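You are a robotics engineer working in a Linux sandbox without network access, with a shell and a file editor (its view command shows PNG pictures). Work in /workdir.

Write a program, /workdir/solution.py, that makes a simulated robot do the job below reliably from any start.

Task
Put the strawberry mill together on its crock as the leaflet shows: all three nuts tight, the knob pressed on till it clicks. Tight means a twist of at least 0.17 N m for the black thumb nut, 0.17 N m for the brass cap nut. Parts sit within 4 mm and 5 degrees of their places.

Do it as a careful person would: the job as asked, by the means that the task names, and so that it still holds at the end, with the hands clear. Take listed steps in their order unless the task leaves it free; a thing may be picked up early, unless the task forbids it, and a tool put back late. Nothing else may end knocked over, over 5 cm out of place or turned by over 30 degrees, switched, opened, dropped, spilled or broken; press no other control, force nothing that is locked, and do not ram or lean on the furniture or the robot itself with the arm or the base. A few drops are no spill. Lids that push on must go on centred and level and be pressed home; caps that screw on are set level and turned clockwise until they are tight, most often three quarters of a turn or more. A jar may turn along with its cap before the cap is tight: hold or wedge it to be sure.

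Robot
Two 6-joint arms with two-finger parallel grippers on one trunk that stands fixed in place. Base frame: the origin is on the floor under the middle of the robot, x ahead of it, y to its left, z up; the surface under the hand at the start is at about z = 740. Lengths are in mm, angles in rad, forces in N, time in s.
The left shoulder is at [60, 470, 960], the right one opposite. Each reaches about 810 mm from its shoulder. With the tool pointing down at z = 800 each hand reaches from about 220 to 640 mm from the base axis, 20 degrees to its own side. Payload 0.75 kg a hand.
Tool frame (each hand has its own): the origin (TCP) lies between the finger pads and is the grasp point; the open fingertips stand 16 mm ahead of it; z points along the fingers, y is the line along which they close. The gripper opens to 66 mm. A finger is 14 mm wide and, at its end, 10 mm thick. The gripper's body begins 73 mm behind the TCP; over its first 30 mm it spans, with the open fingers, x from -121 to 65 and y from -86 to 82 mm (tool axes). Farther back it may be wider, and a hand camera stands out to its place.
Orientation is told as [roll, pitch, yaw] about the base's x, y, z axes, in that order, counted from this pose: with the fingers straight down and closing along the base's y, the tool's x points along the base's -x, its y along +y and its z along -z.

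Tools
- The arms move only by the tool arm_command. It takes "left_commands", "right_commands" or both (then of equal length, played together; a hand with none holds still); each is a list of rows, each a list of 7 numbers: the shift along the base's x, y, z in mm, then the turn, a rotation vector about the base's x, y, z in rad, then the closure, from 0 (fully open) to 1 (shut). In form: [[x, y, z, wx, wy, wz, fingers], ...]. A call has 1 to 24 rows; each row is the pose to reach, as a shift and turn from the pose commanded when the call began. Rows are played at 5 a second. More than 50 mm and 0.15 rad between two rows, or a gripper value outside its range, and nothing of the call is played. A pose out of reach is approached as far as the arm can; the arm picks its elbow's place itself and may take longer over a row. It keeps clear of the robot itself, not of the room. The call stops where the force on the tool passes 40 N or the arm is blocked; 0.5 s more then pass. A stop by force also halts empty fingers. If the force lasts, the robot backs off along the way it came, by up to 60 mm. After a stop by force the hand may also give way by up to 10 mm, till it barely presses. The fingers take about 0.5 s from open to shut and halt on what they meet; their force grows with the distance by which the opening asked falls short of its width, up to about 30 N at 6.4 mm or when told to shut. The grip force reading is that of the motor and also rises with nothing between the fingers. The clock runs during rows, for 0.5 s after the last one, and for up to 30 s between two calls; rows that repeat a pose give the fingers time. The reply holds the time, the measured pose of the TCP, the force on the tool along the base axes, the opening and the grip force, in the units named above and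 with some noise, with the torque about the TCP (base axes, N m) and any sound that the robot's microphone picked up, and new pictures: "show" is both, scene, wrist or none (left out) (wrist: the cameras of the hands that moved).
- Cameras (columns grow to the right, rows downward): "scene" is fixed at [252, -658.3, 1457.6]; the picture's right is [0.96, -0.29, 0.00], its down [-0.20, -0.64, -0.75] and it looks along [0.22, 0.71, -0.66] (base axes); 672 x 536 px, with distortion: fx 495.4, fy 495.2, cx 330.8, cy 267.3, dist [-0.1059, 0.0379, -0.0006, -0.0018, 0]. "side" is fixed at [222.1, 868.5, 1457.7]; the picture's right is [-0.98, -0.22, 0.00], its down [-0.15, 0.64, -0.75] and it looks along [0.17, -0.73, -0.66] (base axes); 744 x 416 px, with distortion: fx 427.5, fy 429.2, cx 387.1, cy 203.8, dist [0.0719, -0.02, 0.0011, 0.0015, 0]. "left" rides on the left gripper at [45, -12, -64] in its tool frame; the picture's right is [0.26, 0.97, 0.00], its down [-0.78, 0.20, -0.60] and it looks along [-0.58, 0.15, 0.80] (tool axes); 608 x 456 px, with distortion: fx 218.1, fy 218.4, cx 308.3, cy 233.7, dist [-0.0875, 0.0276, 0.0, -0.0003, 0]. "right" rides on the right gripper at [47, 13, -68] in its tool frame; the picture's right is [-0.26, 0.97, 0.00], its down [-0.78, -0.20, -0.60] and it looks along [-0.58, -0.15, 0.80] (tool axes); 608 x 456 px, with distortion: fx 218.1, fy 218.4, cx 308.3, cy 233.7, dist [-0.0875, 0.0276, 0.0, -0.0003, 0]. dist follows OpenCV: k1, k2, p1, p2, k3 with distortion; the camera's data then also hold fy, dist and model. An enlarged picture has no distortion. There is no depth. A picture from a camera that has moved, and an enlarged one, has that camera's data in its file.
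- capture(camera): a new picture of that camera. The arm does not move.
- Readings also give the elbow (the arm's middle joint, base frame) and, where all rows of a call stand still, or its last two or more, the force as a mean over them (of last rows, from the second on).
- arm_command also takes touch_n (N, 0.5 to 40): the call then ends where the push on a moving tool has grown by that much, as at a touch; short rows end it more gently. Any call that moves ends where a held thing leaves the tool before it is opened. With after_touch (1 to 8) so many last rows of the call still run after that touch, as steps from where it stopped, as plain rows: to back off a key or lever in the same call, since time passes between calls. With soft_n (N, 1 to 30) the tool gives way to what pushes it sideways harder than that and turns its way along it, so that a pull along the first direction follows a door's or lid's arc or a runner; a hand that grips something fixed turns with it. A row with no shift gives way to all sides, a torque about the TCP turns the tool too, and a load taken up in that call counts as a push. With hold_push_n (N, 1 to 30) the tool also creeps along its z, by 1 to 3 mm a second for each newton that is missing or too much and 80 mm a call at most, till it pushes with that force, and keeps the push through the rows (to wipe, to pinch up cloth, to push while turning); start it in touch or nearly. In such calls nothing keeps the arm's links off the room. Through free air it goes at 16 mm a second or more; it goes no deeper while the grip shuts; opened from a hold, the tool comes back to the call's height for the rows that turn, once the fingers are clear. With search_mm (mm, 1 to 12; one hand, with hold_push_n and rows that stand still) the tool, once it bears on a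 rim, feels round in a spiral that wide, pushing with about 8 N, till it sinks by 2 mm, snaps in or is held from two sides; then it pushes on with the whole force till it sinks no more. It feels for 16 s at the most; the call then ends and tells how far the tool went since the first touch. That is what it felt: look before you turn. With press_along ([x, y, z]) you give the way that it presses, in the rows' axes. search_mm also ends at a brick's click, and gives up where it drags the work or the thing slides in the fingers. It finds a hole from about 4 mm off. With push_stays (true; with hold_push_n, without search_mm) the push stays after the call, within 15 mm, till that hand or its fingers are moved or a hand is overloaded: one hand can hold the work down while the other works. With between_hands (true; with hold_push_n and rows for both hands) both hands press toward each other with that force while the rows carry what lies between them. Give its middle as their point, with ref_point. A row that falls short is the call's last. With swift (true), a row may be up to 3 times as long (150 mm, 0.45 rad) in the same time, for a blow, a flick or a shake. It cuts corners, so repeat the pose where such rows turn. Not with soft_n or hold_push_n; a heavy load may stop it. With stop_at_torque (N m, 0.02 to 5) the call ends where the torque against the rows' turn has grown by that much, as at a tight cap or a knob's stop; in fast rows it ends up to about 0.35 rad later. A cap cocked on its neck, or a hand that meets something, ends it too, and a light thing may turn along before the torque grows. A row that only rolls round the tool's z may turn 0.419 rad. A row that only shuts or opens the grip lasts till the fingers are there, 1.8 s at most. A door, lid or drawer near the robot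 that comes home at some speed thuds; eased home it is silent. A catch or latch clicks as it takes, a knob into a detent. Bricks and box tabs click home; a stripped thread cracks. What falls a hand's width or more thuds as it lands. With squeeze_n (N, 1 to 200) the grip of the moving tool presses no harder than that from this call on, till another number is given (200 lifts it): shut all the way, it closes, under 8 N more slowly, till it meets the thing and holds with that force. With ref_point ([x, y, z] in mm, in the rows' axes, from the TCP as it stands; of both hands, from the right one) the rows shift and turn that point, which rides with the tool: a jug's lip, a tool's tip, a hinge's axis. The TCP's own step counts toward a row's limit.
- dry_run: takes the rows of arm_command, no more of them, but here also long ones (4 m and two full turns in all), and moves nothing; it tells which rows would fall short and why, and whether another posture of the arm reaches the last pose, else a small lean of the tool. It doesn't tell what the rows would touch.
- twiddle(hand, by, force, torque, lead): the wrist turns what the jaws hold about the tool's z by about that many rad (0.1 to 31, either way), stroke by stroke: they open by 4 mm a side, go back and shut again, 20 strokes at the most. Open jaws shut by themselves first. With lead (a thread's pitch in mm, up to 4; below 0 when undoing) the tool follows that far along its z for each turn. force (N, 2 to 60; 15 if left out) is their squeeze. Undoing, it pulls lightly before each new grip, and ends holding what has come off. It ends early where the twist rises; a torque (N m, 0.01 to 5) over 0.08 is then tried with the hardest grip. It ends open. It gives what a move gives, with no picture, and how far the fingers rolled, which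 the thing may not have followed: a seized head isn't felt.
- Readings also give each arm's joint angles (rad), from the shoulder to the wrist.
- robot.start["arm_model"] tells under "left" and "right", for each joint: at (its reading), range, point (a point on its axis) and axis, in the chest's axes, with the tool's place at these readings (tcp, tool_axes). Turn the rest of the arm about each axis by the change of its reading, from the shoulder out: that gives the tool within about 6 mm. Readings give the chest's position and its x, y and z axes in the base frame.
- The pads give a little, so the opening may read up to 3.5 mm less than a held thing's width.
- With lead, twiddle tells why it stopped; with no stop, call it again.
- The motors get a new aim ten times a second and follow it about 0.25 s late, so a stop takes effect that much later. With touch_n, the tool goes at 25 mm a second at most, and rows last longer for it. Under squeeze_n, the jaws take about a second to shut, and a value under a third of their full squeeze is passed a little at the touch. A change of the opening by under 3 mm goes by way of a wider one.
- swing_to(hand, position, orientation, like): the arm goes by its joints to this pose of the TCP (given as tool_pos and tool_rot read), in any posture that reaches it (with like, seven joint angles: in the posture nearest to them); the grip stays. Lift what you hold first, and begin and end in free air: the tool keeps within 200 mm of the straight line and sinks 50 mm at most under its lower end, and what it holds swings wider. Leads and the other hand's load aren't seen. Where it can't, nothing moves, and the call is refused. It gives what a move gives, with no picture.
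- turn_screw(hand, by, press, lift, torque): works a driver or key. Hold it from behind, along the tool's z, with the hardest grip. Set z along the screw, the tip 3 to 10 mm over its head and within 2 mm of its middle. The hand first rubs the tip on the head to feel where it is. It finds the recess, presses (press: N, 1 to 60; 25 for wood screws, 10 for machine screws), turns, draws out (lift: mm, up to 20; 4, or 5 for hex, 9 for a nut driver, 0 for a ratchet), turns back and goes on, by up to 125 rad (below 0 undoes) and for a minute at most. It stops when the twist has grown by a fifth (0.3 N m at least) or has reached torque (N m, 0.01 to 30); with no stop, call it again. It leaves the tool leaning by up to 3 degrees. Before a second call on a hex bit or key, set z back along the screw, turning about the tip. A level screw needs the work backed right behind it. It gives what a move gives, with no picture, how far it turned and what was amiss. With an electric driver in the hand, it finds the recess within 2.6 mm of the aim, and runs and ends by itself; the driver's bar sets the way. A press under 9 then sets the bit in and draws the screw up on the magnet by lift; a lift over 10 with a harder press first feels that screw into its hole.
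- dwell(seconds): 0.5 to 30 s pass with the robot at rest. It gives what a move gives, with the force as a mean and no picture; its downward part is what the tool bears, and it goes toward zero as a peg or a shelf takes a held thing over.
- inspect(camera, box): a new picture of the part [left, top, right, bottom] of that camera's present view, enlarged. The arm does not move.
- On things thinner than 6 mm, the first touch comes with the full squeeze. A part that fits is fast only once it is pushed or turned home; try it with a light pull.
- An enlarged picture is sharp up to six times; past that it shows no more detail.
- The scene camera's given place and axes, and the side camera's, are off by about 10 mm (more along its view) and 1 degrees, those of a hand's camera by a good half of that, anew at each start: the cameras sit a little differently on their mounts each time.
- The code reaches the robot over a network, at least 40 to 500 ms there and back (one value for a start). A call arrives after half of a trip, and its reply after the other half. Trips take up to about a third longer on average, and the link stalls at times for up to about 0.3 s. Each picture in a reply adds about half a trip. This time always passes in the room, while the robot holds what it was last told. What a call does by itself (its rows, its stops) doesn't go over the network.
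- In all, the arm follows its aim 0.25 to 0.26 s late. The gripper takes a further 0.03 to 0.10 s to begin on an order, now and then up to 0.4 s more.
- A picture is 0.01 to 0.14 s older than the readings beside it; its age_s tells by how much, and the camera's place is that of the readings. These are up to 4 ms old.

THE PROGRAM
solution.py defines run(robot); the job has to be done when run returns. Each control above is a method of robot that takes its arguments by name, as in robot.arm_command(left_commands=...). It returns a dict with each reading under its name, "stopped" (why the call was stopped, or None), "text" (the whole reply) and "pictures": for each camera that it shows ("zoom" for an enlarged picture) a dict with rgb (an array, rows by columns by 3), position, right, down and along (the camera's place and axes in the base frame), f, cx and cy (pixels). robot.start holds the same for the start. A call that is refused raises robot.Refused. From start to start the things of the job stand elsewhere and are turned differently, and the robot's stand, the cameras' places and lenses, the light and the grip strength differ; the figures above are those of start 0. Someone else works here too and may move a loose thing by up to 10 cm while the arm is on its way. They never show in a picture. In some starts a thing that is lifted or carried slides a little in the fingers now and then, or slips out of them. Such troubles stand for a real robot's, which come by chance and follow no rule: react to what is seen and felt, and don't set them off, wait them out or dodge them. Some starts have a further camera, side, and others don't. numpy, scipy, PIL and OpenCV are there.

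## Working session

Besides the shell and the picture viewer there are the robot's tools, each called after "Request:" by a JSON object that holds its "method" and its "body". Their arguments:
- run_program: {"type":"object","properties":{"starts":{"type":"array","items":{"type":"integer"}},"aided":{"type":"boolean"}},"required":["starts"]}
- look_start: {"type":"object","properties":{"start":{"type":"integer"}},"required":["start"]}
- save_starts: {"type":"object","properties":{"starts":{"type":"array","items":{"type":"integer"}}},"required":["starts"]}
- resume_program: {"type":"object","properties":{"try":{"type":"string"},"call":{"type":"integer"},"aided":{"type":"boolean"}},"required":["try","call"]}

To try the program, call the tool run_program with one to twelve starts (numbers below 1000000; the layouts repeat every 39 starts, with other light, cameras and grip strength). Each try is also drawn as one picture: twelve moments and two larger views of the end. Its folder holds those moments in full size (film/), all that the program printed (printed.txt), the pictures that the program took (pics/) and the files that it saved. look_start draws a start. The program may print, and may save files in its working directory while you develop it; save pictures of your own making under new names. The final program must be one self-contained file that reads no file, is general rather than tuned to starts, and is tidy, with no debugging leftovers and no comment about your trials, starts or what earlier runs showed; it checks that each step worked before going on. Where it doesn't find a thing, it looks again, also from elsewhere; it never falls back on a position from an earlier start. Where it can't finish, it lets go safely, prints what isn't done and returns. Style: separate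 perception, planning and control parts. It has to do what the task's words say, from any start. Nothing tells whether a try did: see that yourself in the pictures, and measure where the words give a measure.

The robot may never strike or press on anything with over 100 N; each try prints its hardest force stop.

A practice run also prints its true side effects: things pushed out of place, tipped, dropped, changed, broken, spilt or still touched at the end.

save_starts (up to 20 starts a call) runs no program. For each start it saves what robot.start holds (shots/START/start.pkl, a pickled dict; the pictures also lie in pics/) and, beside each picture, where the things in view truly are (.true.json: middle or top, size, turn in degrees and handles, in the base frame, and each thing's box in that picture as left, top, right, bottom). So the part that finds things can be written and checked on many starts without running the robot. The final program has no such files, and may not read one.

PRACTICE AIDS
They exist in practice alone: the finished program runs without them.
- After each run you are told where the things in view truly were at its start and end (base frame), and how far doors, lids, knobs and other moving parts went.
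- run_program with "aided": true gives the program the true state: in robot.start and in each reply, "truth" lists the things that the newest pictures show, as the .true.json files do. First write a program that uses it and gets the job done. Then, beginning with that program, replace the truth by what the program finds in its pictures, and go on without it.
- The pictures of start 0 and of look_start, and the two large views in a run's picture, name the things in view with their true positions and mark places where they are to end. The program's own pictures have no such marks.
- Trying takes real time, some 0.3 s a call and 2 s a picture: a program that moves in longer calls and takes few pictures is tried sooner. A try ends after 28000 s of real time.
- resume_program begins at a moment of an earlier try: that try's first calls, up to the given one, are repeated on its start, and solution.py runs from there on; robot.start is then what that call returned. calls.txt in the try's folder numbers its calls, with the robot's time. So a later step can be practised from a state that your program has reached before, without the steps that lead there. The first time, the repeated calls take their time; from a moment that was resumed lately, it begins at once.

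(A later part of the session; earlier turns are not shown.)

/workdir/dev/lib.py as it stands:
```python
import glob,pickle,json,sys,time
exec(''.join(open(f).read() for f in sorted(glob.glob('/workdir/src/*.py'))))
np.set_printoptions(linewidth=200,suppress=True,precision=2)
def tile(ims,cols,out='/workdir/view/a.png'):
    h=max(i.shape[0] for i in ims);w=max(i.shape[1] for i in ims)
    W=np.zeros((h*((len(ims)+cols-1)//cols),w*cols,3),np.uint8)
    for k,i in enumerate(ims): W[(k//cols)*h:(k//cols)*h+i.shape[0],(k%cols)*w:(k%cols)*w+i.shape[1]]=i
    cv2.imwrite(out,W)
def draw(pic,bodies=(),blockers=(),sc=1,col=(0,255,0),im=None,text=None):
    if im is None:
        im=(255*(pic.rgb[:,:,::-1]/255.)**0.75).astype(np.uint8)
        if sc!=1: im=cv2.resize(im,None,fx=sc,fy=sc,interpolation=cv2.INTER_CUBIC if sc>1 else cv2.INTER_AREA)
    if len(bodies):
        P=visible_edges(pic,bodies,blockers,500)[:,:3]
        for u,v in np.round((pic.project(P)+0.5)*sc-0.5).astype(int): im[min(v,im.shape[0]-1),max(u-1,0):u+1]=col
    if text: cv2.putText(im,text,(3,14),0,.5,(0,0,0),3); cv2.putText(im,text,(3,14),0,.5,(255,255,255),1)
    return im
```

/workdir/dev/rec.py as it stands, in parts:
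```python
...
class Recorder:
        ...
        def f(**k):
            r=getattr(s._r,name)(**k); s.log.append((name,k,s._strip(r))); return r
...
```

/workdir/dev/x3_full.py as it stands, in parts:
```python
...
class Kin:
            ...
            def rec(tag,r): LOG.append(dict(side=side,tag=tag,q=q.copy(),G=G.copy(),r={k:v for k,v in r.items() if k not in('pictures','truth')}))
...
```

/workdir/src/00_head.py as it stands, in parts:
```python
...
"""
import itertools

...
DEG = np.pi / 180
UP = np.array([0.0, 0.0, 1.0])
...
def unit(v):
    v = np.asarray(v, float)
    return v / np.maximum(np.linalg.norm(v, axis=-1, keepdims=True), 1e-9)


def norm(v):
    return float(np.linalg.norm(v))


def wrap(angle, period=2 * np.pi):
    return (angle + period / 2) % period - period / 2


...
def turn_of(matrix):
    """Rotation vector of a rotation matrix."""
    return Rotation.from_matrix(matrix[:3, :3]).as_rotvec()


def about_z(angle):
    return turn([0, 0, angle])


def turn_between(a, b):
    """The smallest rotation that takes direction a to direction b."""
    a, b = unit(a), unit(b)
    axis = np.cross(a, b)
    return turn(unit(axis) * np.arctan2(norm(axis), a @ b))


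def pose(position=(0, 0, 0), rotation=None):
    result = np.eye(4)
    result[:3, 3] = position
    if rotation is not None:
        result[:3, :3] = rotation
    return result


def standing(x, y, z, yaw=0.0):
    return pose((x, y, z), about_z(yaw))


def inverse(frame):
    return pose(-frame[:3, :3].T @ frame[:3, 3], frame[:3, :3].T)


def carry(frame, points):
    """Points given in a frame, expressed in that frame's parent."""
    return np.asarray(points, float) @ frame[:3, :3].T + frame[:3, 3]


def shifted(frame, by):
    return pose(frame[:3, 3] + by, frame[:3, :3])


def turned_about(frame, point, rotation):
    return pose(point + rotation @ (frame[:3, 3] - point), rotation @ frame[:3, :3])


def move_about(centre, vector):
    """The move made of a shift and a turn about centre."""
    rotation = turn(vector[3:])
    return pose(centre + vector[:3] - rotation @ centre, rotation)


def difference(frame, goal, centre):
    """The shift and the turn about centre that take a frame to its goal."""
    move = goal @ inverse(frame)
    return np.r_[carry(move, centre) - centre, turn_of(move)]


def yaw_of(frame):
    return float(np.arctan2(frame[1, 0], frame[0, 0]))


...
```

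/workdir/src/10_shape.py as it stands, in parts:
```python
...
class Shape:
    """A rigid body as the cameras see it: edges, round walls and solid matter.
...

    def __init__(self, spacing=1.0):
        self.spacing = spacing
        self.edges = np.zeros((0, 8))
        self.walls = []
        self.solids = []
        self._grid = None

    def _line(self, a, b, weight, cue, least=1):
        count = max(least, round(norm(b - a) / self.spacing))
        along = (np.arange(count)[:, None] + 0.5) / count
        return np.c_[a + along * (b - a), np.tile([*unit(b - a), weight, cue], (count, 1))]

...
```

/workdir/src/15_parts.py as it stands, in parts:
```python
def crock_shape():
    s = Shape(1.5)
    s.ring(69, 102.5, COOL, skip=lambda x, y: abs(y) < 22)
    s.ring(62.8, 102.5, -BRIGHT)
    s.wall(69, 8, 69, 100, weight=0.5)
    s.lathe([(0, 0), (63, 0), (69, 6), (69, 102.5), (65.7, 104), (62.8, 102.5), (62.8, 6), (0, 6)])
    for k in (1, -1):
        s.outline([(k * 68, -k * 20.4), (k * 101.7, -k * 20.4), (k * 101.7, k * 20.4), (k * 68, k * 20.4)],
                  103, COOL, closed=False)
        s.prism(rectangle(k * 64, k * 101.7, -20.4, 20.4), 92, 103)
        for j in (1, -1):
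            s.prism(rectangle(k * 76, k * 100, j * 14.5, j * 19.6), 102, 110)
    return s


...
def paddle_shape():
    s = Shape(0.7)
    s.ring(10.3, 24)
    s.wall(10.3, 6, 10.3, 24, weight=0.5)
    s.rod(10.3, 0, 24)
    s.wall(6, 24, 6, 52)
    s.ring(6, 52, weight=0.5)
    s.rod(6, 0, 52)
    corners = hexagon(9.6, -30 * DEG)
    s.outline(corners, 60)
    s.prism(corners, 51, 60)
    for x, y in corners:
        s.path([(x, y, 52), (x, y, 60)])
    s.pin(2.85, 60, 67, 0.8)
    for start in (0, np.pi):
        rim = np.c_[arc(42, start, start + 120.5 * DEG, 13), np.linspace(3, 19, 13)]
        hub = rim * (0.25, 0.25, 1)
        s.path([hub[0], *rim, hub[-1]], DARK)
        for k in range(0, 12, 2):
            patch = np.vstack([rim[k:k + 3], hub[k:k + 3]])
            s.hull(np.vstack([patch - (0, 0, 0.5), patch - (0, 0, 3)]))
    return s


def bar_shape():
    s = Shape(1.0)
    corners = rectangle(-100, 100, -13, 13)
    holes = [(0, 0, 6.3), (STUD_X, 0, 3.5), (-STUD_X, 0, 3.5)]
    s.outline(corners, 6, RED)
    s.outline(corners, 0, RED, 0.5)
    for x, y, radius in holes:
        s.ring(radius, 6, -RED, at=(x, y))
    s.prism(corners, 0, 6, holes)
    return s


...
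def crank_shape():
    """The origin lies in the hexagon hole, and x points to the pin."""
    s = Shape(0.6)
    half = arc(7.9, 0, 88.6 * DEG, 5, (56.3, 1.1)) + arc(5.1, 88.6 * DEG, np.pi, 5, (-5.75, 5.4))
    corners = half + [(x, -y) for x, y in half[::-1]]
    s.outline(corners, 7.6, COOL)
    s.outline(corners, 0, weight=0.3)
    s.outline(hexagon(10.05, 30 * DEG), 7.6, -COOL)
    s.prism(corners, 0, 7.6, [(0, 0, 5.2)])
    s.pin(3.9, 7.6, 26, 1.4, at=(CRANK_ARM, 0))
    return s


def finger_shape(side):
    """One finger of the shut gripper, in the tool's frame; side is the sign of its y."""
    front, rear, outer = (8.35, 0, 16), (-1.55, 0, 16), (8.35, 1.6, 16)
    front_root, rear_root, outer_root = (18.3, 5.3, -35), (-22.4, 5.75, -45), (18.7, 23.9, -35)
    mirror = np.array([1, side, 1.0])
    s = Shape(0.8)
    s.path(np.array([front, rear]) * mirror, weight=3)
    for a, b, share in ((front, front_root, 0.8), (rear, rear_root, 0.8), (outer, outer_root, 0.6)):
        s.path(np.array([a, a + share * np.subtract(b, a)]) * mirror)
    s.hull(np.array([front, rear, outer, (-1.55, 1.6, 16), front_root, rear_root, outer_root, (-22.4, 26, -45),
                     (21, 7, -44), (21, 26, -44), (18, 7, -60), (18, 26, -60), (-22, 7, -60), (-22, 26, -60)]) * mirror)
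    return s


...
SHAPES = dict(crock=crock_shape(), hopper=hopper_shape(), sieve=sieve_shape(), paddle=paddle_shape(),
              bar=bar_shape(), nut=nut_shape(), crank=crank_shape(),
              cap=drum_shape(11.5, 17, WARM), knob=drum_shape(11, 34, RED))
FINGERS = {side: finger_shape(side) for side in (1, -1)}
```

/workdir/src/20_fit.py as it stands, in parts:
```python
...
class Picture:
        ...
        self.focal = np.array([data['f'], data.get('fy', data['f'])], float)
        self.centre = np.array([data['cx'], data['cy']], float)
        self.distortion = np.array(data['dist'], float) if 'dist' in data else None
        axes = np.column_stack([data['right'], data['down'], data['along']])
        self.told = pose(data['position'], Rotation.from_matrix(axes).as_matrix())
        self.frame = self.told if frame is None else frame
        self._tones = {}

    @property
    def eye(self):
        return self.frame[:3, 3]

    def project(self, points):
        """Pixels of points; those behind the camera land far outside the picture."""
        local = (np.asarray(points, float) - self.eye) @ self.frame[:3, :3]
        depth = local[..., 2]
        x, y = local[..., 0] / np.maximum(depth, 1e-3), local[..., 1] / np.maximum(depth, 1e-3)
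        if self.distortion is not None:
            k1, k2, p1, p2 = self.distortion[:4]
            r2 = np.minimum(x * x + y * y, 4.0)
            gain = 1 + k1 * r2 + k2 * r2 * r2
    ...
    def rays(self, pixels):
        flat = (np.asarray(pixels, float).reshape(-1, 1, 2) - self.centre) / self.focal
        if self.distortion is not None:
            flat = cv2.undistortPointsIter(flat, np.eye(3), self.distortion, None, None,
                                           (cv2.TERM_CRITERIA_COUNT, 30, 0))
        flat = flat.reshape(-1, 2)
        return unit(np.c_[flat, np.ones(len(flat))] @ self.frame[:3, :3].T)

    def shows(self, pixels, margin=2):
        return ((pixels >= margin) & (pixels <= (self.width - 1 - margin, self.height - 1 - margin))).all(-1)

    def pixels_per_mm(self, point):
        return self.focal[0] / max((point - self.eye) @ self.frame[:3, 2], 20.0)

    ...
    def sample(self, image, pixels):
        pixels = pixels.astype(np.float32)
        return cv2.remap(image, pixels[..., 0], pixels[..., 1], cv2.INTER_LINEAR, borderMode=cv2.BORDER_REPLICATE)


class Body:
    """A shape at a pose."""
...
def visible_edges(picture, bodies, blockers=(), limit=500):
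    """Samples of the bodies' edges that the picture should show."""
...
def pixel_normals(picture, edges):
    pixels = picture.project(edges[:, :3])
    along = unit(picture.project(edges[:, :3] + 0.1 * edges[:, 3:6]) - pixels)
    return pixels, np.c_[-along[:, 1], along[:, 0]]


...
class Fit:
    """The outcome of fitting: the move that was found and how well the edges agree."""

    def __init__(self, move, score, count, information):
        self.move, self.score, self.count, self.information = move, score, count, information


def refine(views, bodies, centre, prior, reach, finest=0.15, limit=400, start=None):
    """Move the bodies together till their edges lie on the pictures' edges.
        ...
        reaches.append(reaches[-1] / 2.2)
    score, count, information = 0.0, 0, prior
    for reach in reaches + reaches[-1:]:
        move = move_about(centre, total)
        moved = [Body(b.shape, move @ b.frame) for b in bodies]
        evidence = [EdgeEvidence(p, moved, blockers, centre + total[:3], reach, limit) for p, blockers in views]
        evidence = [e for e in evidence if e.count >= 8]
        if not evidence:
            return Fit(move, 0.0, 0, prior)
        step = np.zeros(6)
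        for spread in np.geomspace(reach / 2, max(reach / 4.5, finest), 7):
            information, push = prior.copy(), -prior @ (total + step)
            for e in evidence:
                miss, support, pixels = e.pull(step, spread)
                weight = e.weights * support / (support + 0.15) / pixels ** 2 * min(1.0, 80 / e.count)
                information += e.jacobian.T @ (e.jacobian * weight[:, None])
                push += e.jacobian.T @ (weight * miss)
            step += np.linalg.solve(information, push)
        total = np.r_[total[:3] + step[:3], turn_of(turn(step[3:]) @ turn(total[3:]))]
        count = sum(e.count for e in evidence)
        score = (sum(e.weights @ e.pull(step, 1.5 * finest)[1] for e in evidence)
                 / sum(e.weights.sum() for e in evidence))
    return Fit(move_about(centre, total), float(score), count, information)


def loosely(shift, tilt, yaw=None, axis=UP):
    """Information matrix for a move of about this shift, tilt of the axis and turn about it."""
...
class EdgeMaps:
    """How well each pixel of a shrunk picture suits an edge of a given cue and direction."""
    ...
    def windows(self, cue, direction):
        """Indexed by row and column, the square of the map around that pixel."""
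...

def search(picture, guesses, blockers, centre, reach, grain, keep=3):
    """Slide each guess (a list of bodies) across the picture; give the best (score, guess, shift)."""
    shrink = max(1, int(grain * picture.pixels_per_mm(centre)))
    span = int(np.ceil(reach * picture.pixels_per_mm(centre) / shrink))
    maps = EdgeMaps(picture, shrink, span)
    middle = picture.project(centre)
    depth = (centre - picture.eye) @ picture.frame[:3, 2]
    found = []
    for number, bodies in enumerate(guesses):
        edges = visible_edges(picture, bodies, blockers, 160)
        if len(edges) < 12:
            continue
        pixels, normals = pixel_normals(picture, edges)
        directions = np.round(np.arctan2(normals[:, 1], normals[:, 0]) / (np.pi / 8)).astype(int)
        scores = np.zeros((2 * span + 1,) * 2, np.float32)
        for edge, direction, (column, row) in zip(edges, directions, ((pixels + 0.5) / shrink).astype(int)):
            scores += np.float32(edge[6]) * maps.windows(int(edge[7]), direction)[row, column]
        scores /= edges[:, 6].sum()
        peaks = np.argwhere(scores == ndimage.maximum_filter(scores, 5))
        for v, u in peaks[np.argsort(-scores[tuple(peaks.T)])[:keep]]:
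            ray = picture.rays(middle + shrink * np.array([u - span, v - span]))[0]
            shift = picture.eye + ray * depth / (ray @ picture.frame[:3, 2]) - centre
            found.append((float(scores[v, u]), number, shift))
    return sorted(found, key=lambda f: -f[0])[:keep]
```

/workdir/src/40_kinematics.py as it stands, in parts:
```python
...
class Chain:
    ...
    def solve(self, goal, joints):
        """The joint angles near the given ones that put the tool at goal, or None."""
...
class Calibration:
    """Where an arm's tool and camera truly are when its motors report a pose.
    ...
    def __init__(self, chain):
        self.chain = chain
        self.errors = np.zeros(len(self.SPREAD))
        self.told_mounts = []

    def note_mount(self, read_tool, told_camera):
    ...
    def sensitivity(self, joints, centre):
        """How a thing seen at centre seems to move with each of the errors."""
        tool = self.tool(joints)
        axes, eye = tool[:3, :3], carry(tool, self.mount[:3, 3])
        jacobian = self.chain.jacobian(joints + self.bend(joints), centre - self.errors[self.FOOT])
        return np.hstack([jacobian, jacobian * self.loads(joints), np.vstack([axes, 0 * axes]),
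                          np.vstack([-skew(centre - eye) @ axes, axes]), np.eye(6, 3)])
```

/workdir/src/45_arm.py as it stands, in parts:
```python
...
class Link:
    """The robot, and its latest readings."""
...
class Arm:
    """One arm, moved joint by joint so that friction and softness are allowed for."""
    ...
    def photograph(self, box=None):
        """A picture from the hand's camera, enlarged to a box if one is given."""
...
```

```bash
cd /workdir; cat >> dev/lib.py <<'E'
def unpack(r):
    r=dict(r); r['pictures']={k:{**{a:b for a,b in p.items() if a!='png'},'rgb':cv2.imdecode(np.frombuffer(p['png'],np.uint8),1)} for k,p in r['pictures'].items()}
    return r
NAMES={'stoneware crock':'crock','mill hopper':'hopper','sieve disc':'sieve','mill paddle':'paddle','red bridge bar':'bar','mill crank':'crank','black thumb nut':'nut','brass cap nut':'cap','red crank knob':'knob','yellow hopper tray':'tray','yellow crank tray':'tray','mill leaflet':'leaflet'}
def true_frame(t):
    F=standing(t['centre'][0],t['centre'][1],t['foot_top_z'][0],t['yaw']*DEG)
    return F@pose([-26.7,0,0]) if t['name']=='mill crank' else F
def load(run):
    """arms, pictures (with .side, .zoom, .gap), truth"""
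    log=pickle.load(open(f'/workdir/runs/{run}/rec.pkl','rb'))
    class R: start=unpack(log[0][2])
    link=Link(R); arms={s:Arm(link,s) for s in('left','right')}; pics=[]; T={}
    for n,(name,k,r) in enumerate(log):
        for t in r.get('truth',[]):
            if t['name'] in NAMES: T[(t['name'],tuple(t['centre']))]=t
        if name in('capture','inspect') and k['camera'] in arms:
            rr=unpack(r); setattr(R,name,staticmethod(lambda rr=rr,**_:rr)); p=arms[k['camera']].photograph(k.get('box'))
            p.side=k['camera']; p.zoom=name=='inspect'; p.gap=arms[p.side].gap; p.call=n; pics.append(p)
        else: link.readings.update(r)
    return arms,pics,[(NAMES[t['name']],true_frame(t),t) for t in T.values()]
E
python - <<'E'
exec(open('/workdir/dev/lib.py').read())
arms,pics,T=load('008_start10')
tile([draw(p,sc=.5) for p in pics],6)
E
```

```text
(no output)
```

View /workdir/view/a.png

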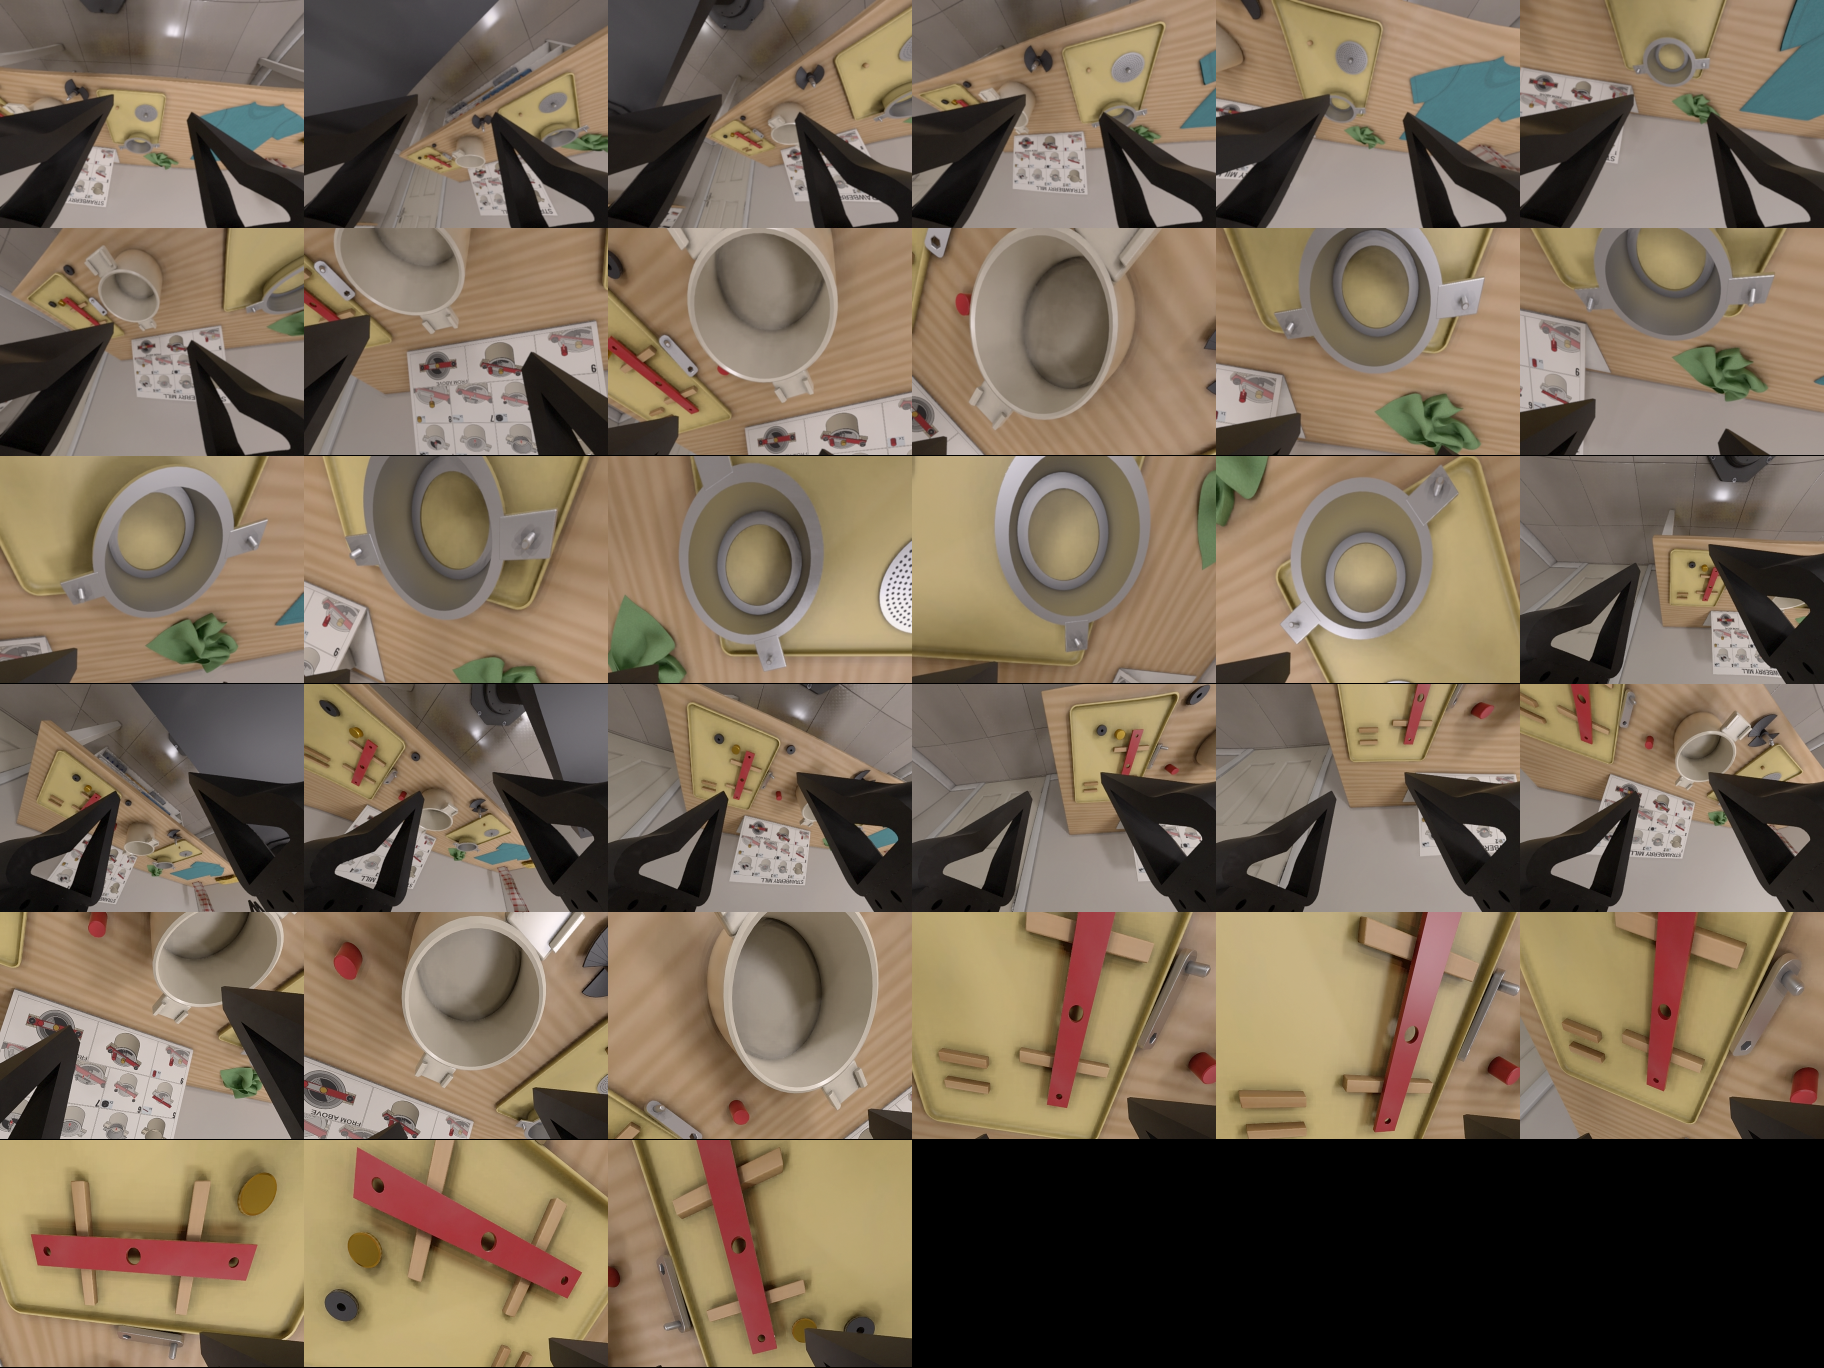

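```bash
cd /workdir; python - <<'E'
s=open('src/20_fit.py').read()
s=s[:s.index('def search(')]
s+='''def spaced(limit, step, period=None):
    """Values from -limit to limit, or right round if that covers the period."""
    if period and 2 * limit >= period:
        count = int(np.ceil(period / step))
        return wrap(np.arange(count) * period / count, period)
    count = int(limit / step + 0.6)
    return np.arange(-count, count + 1) * step


class Doubt:
    """How far a thing may be from where it is expected: across and along the view, tilted and turned."""

    def __init__(self, shift, depth=3.0, tilt=0.4 * DEG, yaw=3 * DEG):
        self.shift, self.depth, self.tilt, self.yaw = shift, depth, tilt, yaw


def trial_moves(picture, bodies, blockers, centre, doubt, size, grain):
    """The turns and depths worth trying, each with the edges that would then be seen."""
    axis, sight = bodies[0].frame[:3, 2], centre - picture.eye
    step = 2.5 * grain / size
    tilts = [(a, b, 0) for a, b in itertools.product(spaced(doubt.tilt, 2 * step), repeat=2)
             if np.hypot(a, b) < doubt.tilt + step]
    shown, edges = None, None
    for yaw in spaced(doubt.yaw, step, bodies[0].shape.period) if bodies[0].shape.period else [0]:
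        if shown is None or abs(yaw - shown) > 12 * DEG:
            shown, move = yaw, move_about(centre, np.r_[0, 0, 0, axis * yaw])
            edges = visible_edges(picture, [Body(b.shape, move @ b.frame) for b in bodies], blockers, 140)
        for tilt, depth in itertools.product(tilts, spaced(doubt.depth, step * norm(sight))):
            lean = move_about(centre, np.r_[unit(sight) * depth, bodies[0].frame[:3, :3] @ tilt])
            rest = lean @ move_about(centre, np.r_[0, 0, 0, axis * (yaw - shown)])
            if len(edges) >= 12:
                yield rest @ move, np.c_[carry(rest, edges[:, :3]), edges[:, 3:6] @ rest[:3, :3].T, edges[:, 6:]]


def search(picture, trials, centre, reach, grain, keep):
    """Slide each trial's edges across the picture; give the moves that match best."""
    shrink = max(1, int(grain * picture.pixels_per_mm(centre)))
    span = int(np.ceil(reach * picture.pixels_per_mm(centre) / shrink))
    maps = EdgeMaps(picture, shrink, span)
    middle, found = picture.project(centre), []
    for move, edges in trials:
        pixels, normals = pixel_normals(picture, edges)
        directions = np.round(np.arctan2(normals[:, 1], normals[:, 0]) / (np.pi / 8)).astype(int)
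        scores = np.zeros((2 * span + 1,) * 2, np.float32)
        for k in np.flatnonzero(picture.shows(pixels)):
            column, row = ((pixels[k] + 0.5) / shrink).astype(int)
            scores += np.float32(edges[k, 6]) * maps.windows(int(edges[k, 7]), directions[k])[row, column]
        scores /= edges[:, 6].sum()
        peaks = np.argwhere(scores == cv2.dilate(scores, np.ones((5, 5), np.uint8)))
        found += [(scores[v, u], u, v, move) for v, u in peaks[np.argsort(-scores[tuple(peaks.T)])[:2]]]
    moves = []
    for _, u, v, move in sorted(found, key=lambda f: -f[0])[:keep]:
        ray = picture.rays(middle + shrink * np.array([u - span, v - span]))[0]
        moves.append(turned_about(move, picture.eye, turn_between(centre - picture.eye, ray)))
    return moves


def locate(picture, bodies, blockers, doubt, keep=4):
    """Find some bodies, as one rigid whole, near where they are expected."""
    points = np.vstack([carry(b.frame, b.shape.edges[:, :3]) for b in bodies])
    shown = points[picture.shows(picture.project(points))]
    axis = bodies[0].frame[:3, 2]
    centre = carry(bodies[0].frame, bodies[0].shape.middle)
    if doubt.yaw < 10 * DEG and bodies[0].shape.period and len(shown):
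        centre = shown.mean(0)
    best = Fit(np.eye(4), 0.0, 0, np.zeros((6, 6)), centre)
    if len(shown) < 12 or not picture.shows(picture.project(centre), -picture.width):
        return best
    size = np.sqrt(np.mean(np.sum((shown - centre) ** 2, 1))) * 1.2
    pixel = 1 / picture.pixels_per_mm(centre)
    grain = max(np.clip(size / 45, 0.4, 1.6), pixel, doubt.shift / 40)
    prior = loosely(max(doubt.shift, doubt.depth), doubt.tilt / 2, doubt.yaw / 2, axis)
    trials = trial_moves(picture, bodies, blockers, centre, doubt, size, grain)
    for move in search(picture, trials, centre, doubt.shift, grain, keep):
        start = np.r_[carry(move, centre) - centre, turn_of(move)]
        if doubt.yaw > 10 * DEG or doubt.tilt > 10 * DEG:
            lead = move_about(centre, np.r_[0, 0, 0, start[3:] if doubt.tilt > 10 * DEG else axis * (start[3:] @ axis)])
            start = difference(lead, move, centre)
        else:
            lead = np.eye(4)
        fit = refine([(picture, blockers)], [Body(b.shape, lead @ b.frame) for b in bodies], centre, prior,
                     2.5 * grain, max(0.12, 0.4 * pixel), start=start)
        fit.move = fit.move @ lead
        best = max(best, fit, key=lambda f: f.score)
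    return best
'''
s=s.replace('''    def __init__(self, move, score, count, information):
        self.move, self.score, self.count, self.information = move, score, count, information''','''    def __init__(self, move, score, count, information, centre):
        self.move, self.score, self.count = move, score, count
        self.information, self.centre = information, centre''')
s=s.replace("return Fit(move, 0.0, 0, prior)","return Fit(move, 0.0, 0, 0 * prior, centre)")
s=s.replace("return Fit(move_about(centre, total), float(score), count, information)","return Fit(move_about(centre, total), float(score), count, information - prior, centre + total[:3])")
open('src/20_fit.py','w').write(s)
s=open('src/10_shape.py').read()
s=s.replace('''    def __init__(self, spacing=1.0):
        self.spacing = spacing
''','''    def __init__(self, spacing, period=0.0):
        self.spacing = spacing
        self.period = period    # the turn after which it looks the same; 0 if it is round
''')
s=s.replace('''    def _line(self''','''    @property
    def middle(self):
        return np.r_[np.mean([self.edges[:, 0].min(), self.edges[:, 0].max()]).round(), 0, self.edges[:, 2].mean()]

    def _line(self''')
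open('src/10_shape.py','w').write(s)
s=open('src/15_parts.py').read()
s=s.replace("Shape(1.5)","Shape(1.5, np.pi)").replace("Shape(0.7)","Shape(0.7, np.pi)").replace("Shape(1.0)","Shape(1.0, np.pi)").replace("Shape(0.6)","Shape(0.6, 2 * np.pi)")
s=s.replace("for a, b, share in ((front, front_root, 0.8), (rear, rear_root, 0.8), (outer, outer_root, 0.6)):","for a, b, share in ((rear, rear_root, 0.7), (outer, outer_root, 0.6)):")
s=s.replace("FINGERS = {side: finger_shape(side) for side in (1, -1)}\n",'''FINGERS = {side: finger_shape(side) for side in (1, -1)}


def fingers_at(tool, gap):
    return [Body(shape, tool @ pose((0, side * gap / 2, 0))) for side, shape in FINGERS.items()]
''')
open('src/15_parts.py','w').write(s)
s=open('src/40_kinematics.py').read()
s=s.replace("        self.told_mounts = []\n","        self.expected, self.firmness = self.errors.copy(), np.diag(self.SPREAD ** -2)\n        self.told_mounts = []\n")
open('src/40_kinematics.py','w').write(s)
E
cat > src/42_calibrate.py <<'E'


def find_mount(calibration, pictures, gap):
    """Tell from the open fingers, dark in every picture, where the camera sits on the hand."""
    picture = copy.copy(pictures[0])
    lightest = np.max([cv2.cvtColor(p.rgb, cv2.COLOR_RGB2GRAY) for p in pictures], axis=0)
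    dark = (lightest < 0.45 * np.median(lightest[:picture.height // 3])).astype(np.uint8)
    distance = np.minimum(cv2.distanceTransform(dark, cv2.DIST_L2, 3) + cv2.distanceTransform(1 - dark, cv2.DIST_L2, 3), 12)
    fingers = fingers_at(np.eye(4), gap)
    outline = np.vstack([carry(f.frame, f.shape.edges[::3, :3]) for f in fingers])
    picture.frame = calibration.told_mount
    best = np.zeros(3)
    for limit, step in ((27, 3), (3, 1)):
        shifts = best + np.array(list(itertools.product(spaced(limit, step), repeat=3)))
        best = shifts[np.argmin(picture.sample(distance, picture.project(outline - shifts[:, None])).mean(1))]
    views = []
    for picture in map(copy.copy, pictures):
        picture.frame = shifted(calibration.told_mount, best)
        views.append((picture, ()))
    fit = refine(views, fingers, views[0][0].eye, loosely(5, 0.5 * DEG), 1.5, 0.12)
    if fit.score < 0.25:
        return False
    mount = inverse(fit.move) @ views[0][0].frame
    part = calibration.MOUNT
    firmness = blurred(fit.information, 0.25, 0.1 * DEG)
    measured = difference(calibration.told_mount, mount, calibration.told_mount[:3, 3])
    calibration.firmness[part, part] = np.diag(calibration.SPREAD[part] ** -2) + firmness
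    calibration.expected[part] = np.linalg.solve(calibration.firmness[part, part], firmness @ measured)
    calibration.errors = calibration.expected.copy()
    return True


def blurred(information, shift, angle):
    """Information after some further noise is added."""
    noise = np.diag([shift ** 2] * 3 + [angle ** 2] * 3)
    return np.linalg.solve(np.eye(6) + information @ noise, information)


class Sighting:
    """A level thing at rest, as one picture from a hand's camera showed it."""

    def __init__(self, calibration, picture, name, frame, fit):
        self.calibration, self.joints, self.name = calibration, picture.joints, name
        self.seen = inverse(picture.frame) @ frame
        self.centre = carry(inverse(frame), fit.centre)
        self.information = blurred(fit.information / 3, 0.25, 0.1 * DEG)
        self.misfit = 0.0

    @property
    def frame(self):
        return self.calibration.tool(self.joints) @ self.calibration.mount @ self.seen


def adjust(sightings, heights):
    """Fit the arms' errors so that all sightings of a thing agree; give the things' poses."""
    calibrations = list({id(s.calibration): s.calibration for s in sightings}.values())
    things = {s.name: standing(*s.frame[:2, 3], heights[s.name], yaw_of(s.frame)) for s in sightings}
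    width = len(Calibration.SPREAD)
    columns = {key: slice(width * k, width * (k + 1)) for k, key in enumerate(calibrations)}
    first = width * len(calibrations)
    columns.update({name: slice(first + 4 * k, first + 4 * k + 4) for k, name in enumerate(things)})
    count = first + 4 * len(things)
    for tolerance in (1e4, 1e3, 100, 30, 20, 20, 20):
        information, push = np.eye(count) * 1e-9, np.zeros(count)
        for c in calibrations:
            information[columns[c], columns[c]] += c.firmness
            push[columns[c]] += c.firmness @ (c.expected - c.errors)
        for name, frame in things.items():
            height = columns[name].start + 2
            information[height, height] += 1.0
            push[height] += heights[name] - frame[2, 3]
        for s in sightings:
            frame, thing = s.frame, things[s.name]
            if frame[:3, 0] @ thing[:3, 0] < 0:
                thing = thing @ standing(0, 0, 0, np.pi)
            centre = carry(frame, s.centre)
            miss = difference(frame, thing, centre)
            jacobian = np.zeros((6, count))
            jacobian[:, columns[s.calibration]] = s.calibration.sensitivity(s.joints, centre)
            jacobian[:, columns[s.name]] = -np.c_[np.eye(6, 3), np.r_[np.cross(UP, centre - thing[:3, 3]), UP]]
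            s.misfit = float(miss @ s.information @ miss)
            weighted = jacobian.T @ s.information / (1 + s.misfit / tolerance)
            information += weighted @ jacobian
            push += weighted @ miss
        step = np.linalg.solve(information, push)
        for c in calibrations:
            c.errors = c.errors + step[columns[c]]
        for name, frame in things.items():
            x, y, z, yaw = step[columns[name]]
            things[name] = pose(frame[:3, 3] + (x, y, z), about_z(yaw) @ frame[:3, :3])
    return things
E
sed -i 's/^import itertools/import copy\nimport itertools/' src/00_head.py
cat > dev/t1.py <<'E'
exec(open('/workdir/dev/lib.py').read())
ims=[]
for s in sys.argv[1:]:
    arms,pics,T=load(f'008_start{s}'); TF={n:F for n,F,t in T}; S=[]; H=dict(crock=740,hopper=744,bar=756); things={}
    for side,A in arms.items():
        P=[p for p in pics if p.side==side]; t=time.time()
        ok=find_mount(A.calibration,P[:7],P[0].gap); print(s,side,ok,A.calibration.errors[12:15],A.calibration.errors[15:18]/DEG,round(time.time()-t,1))
        for k,p in enumerate(P[10:]+P[8:10]):
            name='crock' if p in P[8:10] else 'hopper' if side=='left' else 'bar'
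            tool=A.calibration.tool(p.joints); p.frame=tool@A.calibration.mount; t=time.time()
            G=things.get(name,TF[name])
            fit=locate(p,[Body(SHAPES[name],G)],fingers_at(tool,p.gap),Doubt(45,20,7*DEG,9*DEG) if k<3 else Doubt(20,10,3*DEG,4*DEG))
            sg=Sighting(A.calibration,p,name,fit.move@G,fit); sg.info=(side,name,round(fit.score,2),fit.count,round(time.time()-t,1)); sg.p=p; S.append(sg)
            things=adjust(S,H)
    for sg in S:
        d=difference(sg.frame,things[sg.name],carry(sg.frame,sg.centre)); print('  ',*sg.info,round(sg.misfit,1),(d*[1,1,1,57,57,57]).round(1))
        sg.p.frame=sg.calibration.tool(sg.joints)@sg.calibration.mount
        if sg.misfit>25 or sg.name=='crock': ims.append(draw(sg.p,[Body(SHAPES[sg.name],sg.frame)],sc=.8,text=f'{s} {sg.info} {sg.misfit:.0f}'))
    for A in arms.values(): e=A.calibration.errors; print(e[:6]/DEG,e[6:12]/DEG,e[12:15],e[15:18]/DEG,e[18:])
    for n in things: print(n,difference(TF[n],things[n],TF[n][:3,3])*[1,1,1,57,57,57])
    pickle.dump({k:(A.calibration.errors,A.calibration.told_mount) for k,A in arms.items()},open(f'dev/cal{s}.pkl','wb'))
tile(ims[:12],4)
E
python dev/t1.py 0 10
```

```text
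0 left True [ 12.36  -3.72 -11.9 ] [-0.04  0.07 -0.09] 0.4
0 right True [-0.05 -5.11 -0.4 ] [-0.23 -0.05  0.66] 0.2
   left hopper 0.81 400 1.0 0.3 [ 0.1  0.   0.1 -0.  -0.  -0. ]
   left hopper 0.77 400 0.8 1.4 [-0.1 -0.1  0.1 -0.  -0.2 -0.1]
   left hopper 0.72 400 0.6 0.3 [-0.1  0.   0.2  0.1 -0.   0.1]
   left hopper 0.82 400 0.2 0.6 [ 0.1 -0.1 -0.2 -0.1  0.1  0.1]
   left hopper 0.82 400 0.3 0.8 [ 0.   0.2  0.2 -0.   0.1  0.1]
   left hopper 0.81 400 0.3 0.2 [-0.  -0.   0.   0.1  0.1  0. ]
   left crock 0.74 400 0.5 1.6 [-0.  -0.  -0.2 -0.3 -0.4 -0.1]
   left crock 0.68 400 0.3 0.5 [ 0.1 -0.1 -0.2  0.  -0.1  0. ]
   right bar 0.76 400 0.9 5.0 [ 0.1  0.3 -0.5 -3.3 -0.3 -0. ]
   right bar 0.52 400 0.5 351.3 [  4.1   8.  -10.1  -7.3  -1.7  -1. ]
   right bar 0.74 400 0.6 4.9 [-1.3  0.2  1.3  3.2 -0.   0. ]
   right bar 0.68 400 0.2 3.8 [-0.1 -0.1 -0.  -2.7 -0.3 -0.1]
   right bar 0.69 400 0.1 6.3 [ 0.2 -0.3 -0.7 -2.9 -0.5 -0.1]
   right bar 0.75 400 0.2 1.9 [-0.1 -0.1  0.3 -2.5 -0.3  0. ]
   right crock 0.75 400 0.2 1.2 [-0.1 -0.2 -0.1 -0.1 -0.1 -0.2]
   right crock 0.77 400 0.2 1.4 [ 0.1  0.3  0.  -0.  -0.1  0.2]
[ 0.7   0.03 -0.01 -0.87  1.96 -0.98] [ 0.   -0.1   0.08  0.25 -0.27 -0.  ] [ 12.54  -3.76 -11.99] [-0.04  0.22 -0.1 ] [ 0.74 -0.11 -0.3 ]
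[ 1.45  0.04  0.12 -4.42  1.68 -3.3 ] [ 0.    0.32 -0.1   0.75  0.76  0.  ] [-0.08 -4.99 -0.4 ] [-0.25 -0.11  0.64] [-0.74  0.11  0.52]
hopper [-6.02 -3.01 -1.34  0.    0.   -0.71]
crock [-8.23 -2.4   2.    0.    0.    1.18]
bar [-8.19 -2.27 -0.68  0.    0.    0.48]
10 left True [4.18 1.08 5.62] [-0.15  0.03  0.29] 0.2
10 right True [ 0.34  1.86 -0.9 ] [-0.18  0.41  0.41] 0.2
   left hopper 0.73 400 0.7 4.5 [ 0.1 -0.3  0.5 -0.2  0.   0.1]
   left hopper 0.64 400 1.1 2.4 [ 0.2  0.2 -0.2  0.1  0.2 -0. ]
   left hopper 0.72 400 0.9 3.2 [ 0.3  0.3  0.1 -0.1 -0.  -0.2]
   left hopper 0.69 400 0.4 2.5 [-0.   0.2 -0.3  0.1  0.   0.1]
   left hopper 0.76 400 0.3 12.5 [-0.2 -0.6 -0.4 -0.4  0.2 -0.3]
   left hopper 0.78 400 0.2 1.8 [-0.3 -0.1  0.2 -0.1  0.   0.1]
   left hopper 0.78 400 0.4 2.4 [-0.1  0.3  0.2 -0.2 -0.1 -0.2]
   left crock 0.75 400 0.3 3.4 [-0.2  0.  -0.2 -0.  -0.4 -0. ]
   left crock 0.7 400 0.4 1.6 [ 0.2 -0.2  0.   0.  -0.2  0.1]
   right bar 0.81 400 0.9 8.1 [ 0.6  0.3  0.6 -1.1 -0.1 -0.1]
   right bar 0.57 400 0.6 259.0 [ 3.9  5.3 -7.8 -7.1 -2.4 -1.3]
   right bar 0.68 400 1.0 2.2 [-0.8  0.1  0.4  1.1 -0.2  0.1]
   right bar 0.7 400 0.3 15.0 [-0.4 -0.6 -0.  -2.1  0.3 -0.3]
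   right bar 0.8 400 0.3 2.0 [-0.2 -0.2  0.   0.  -0.   0.1]
   right bar 0.78 400 0.2 4.1 [ 0.3  0.3  0.4 -1.4  0.4  0.1]
   right crock 0.79 400 0.5 7.6 [-0.2 -0.3 -0.6  0.1 -0.5 -0.3]
   right crock 0.78 400 0.4 5.6 [ 0.2  0.5  0.2 -0.3 -0.4 -0.1]
[ 0.17  0.54 -0.44  1.79 -1.64 -1.74] [ 0.    0.   -0.37  1.24 -0.   -0.  ] [4.16 0.97 5.64] [-0.06  0.04  0.33] [-0.25  0.38  0.64]
[-0.09 -0.31  0.02 -2.07  1.1  -4.52] [0.   0.25 0.17 1.16 1.25 0.  ] [ 0.55  1.9  -1.04] [-0.33  0.67  0.37] [ 0.25 -0.38  0.18]
hopper [  8.08 -10.48  -0.6    0.     0.    -1.27]
crock [ 1.73 -9.06  1.91  0.    0.   -0.72]
bar [-3.25 -9.7  -1.36  0.    0.   -0.9 ]
```

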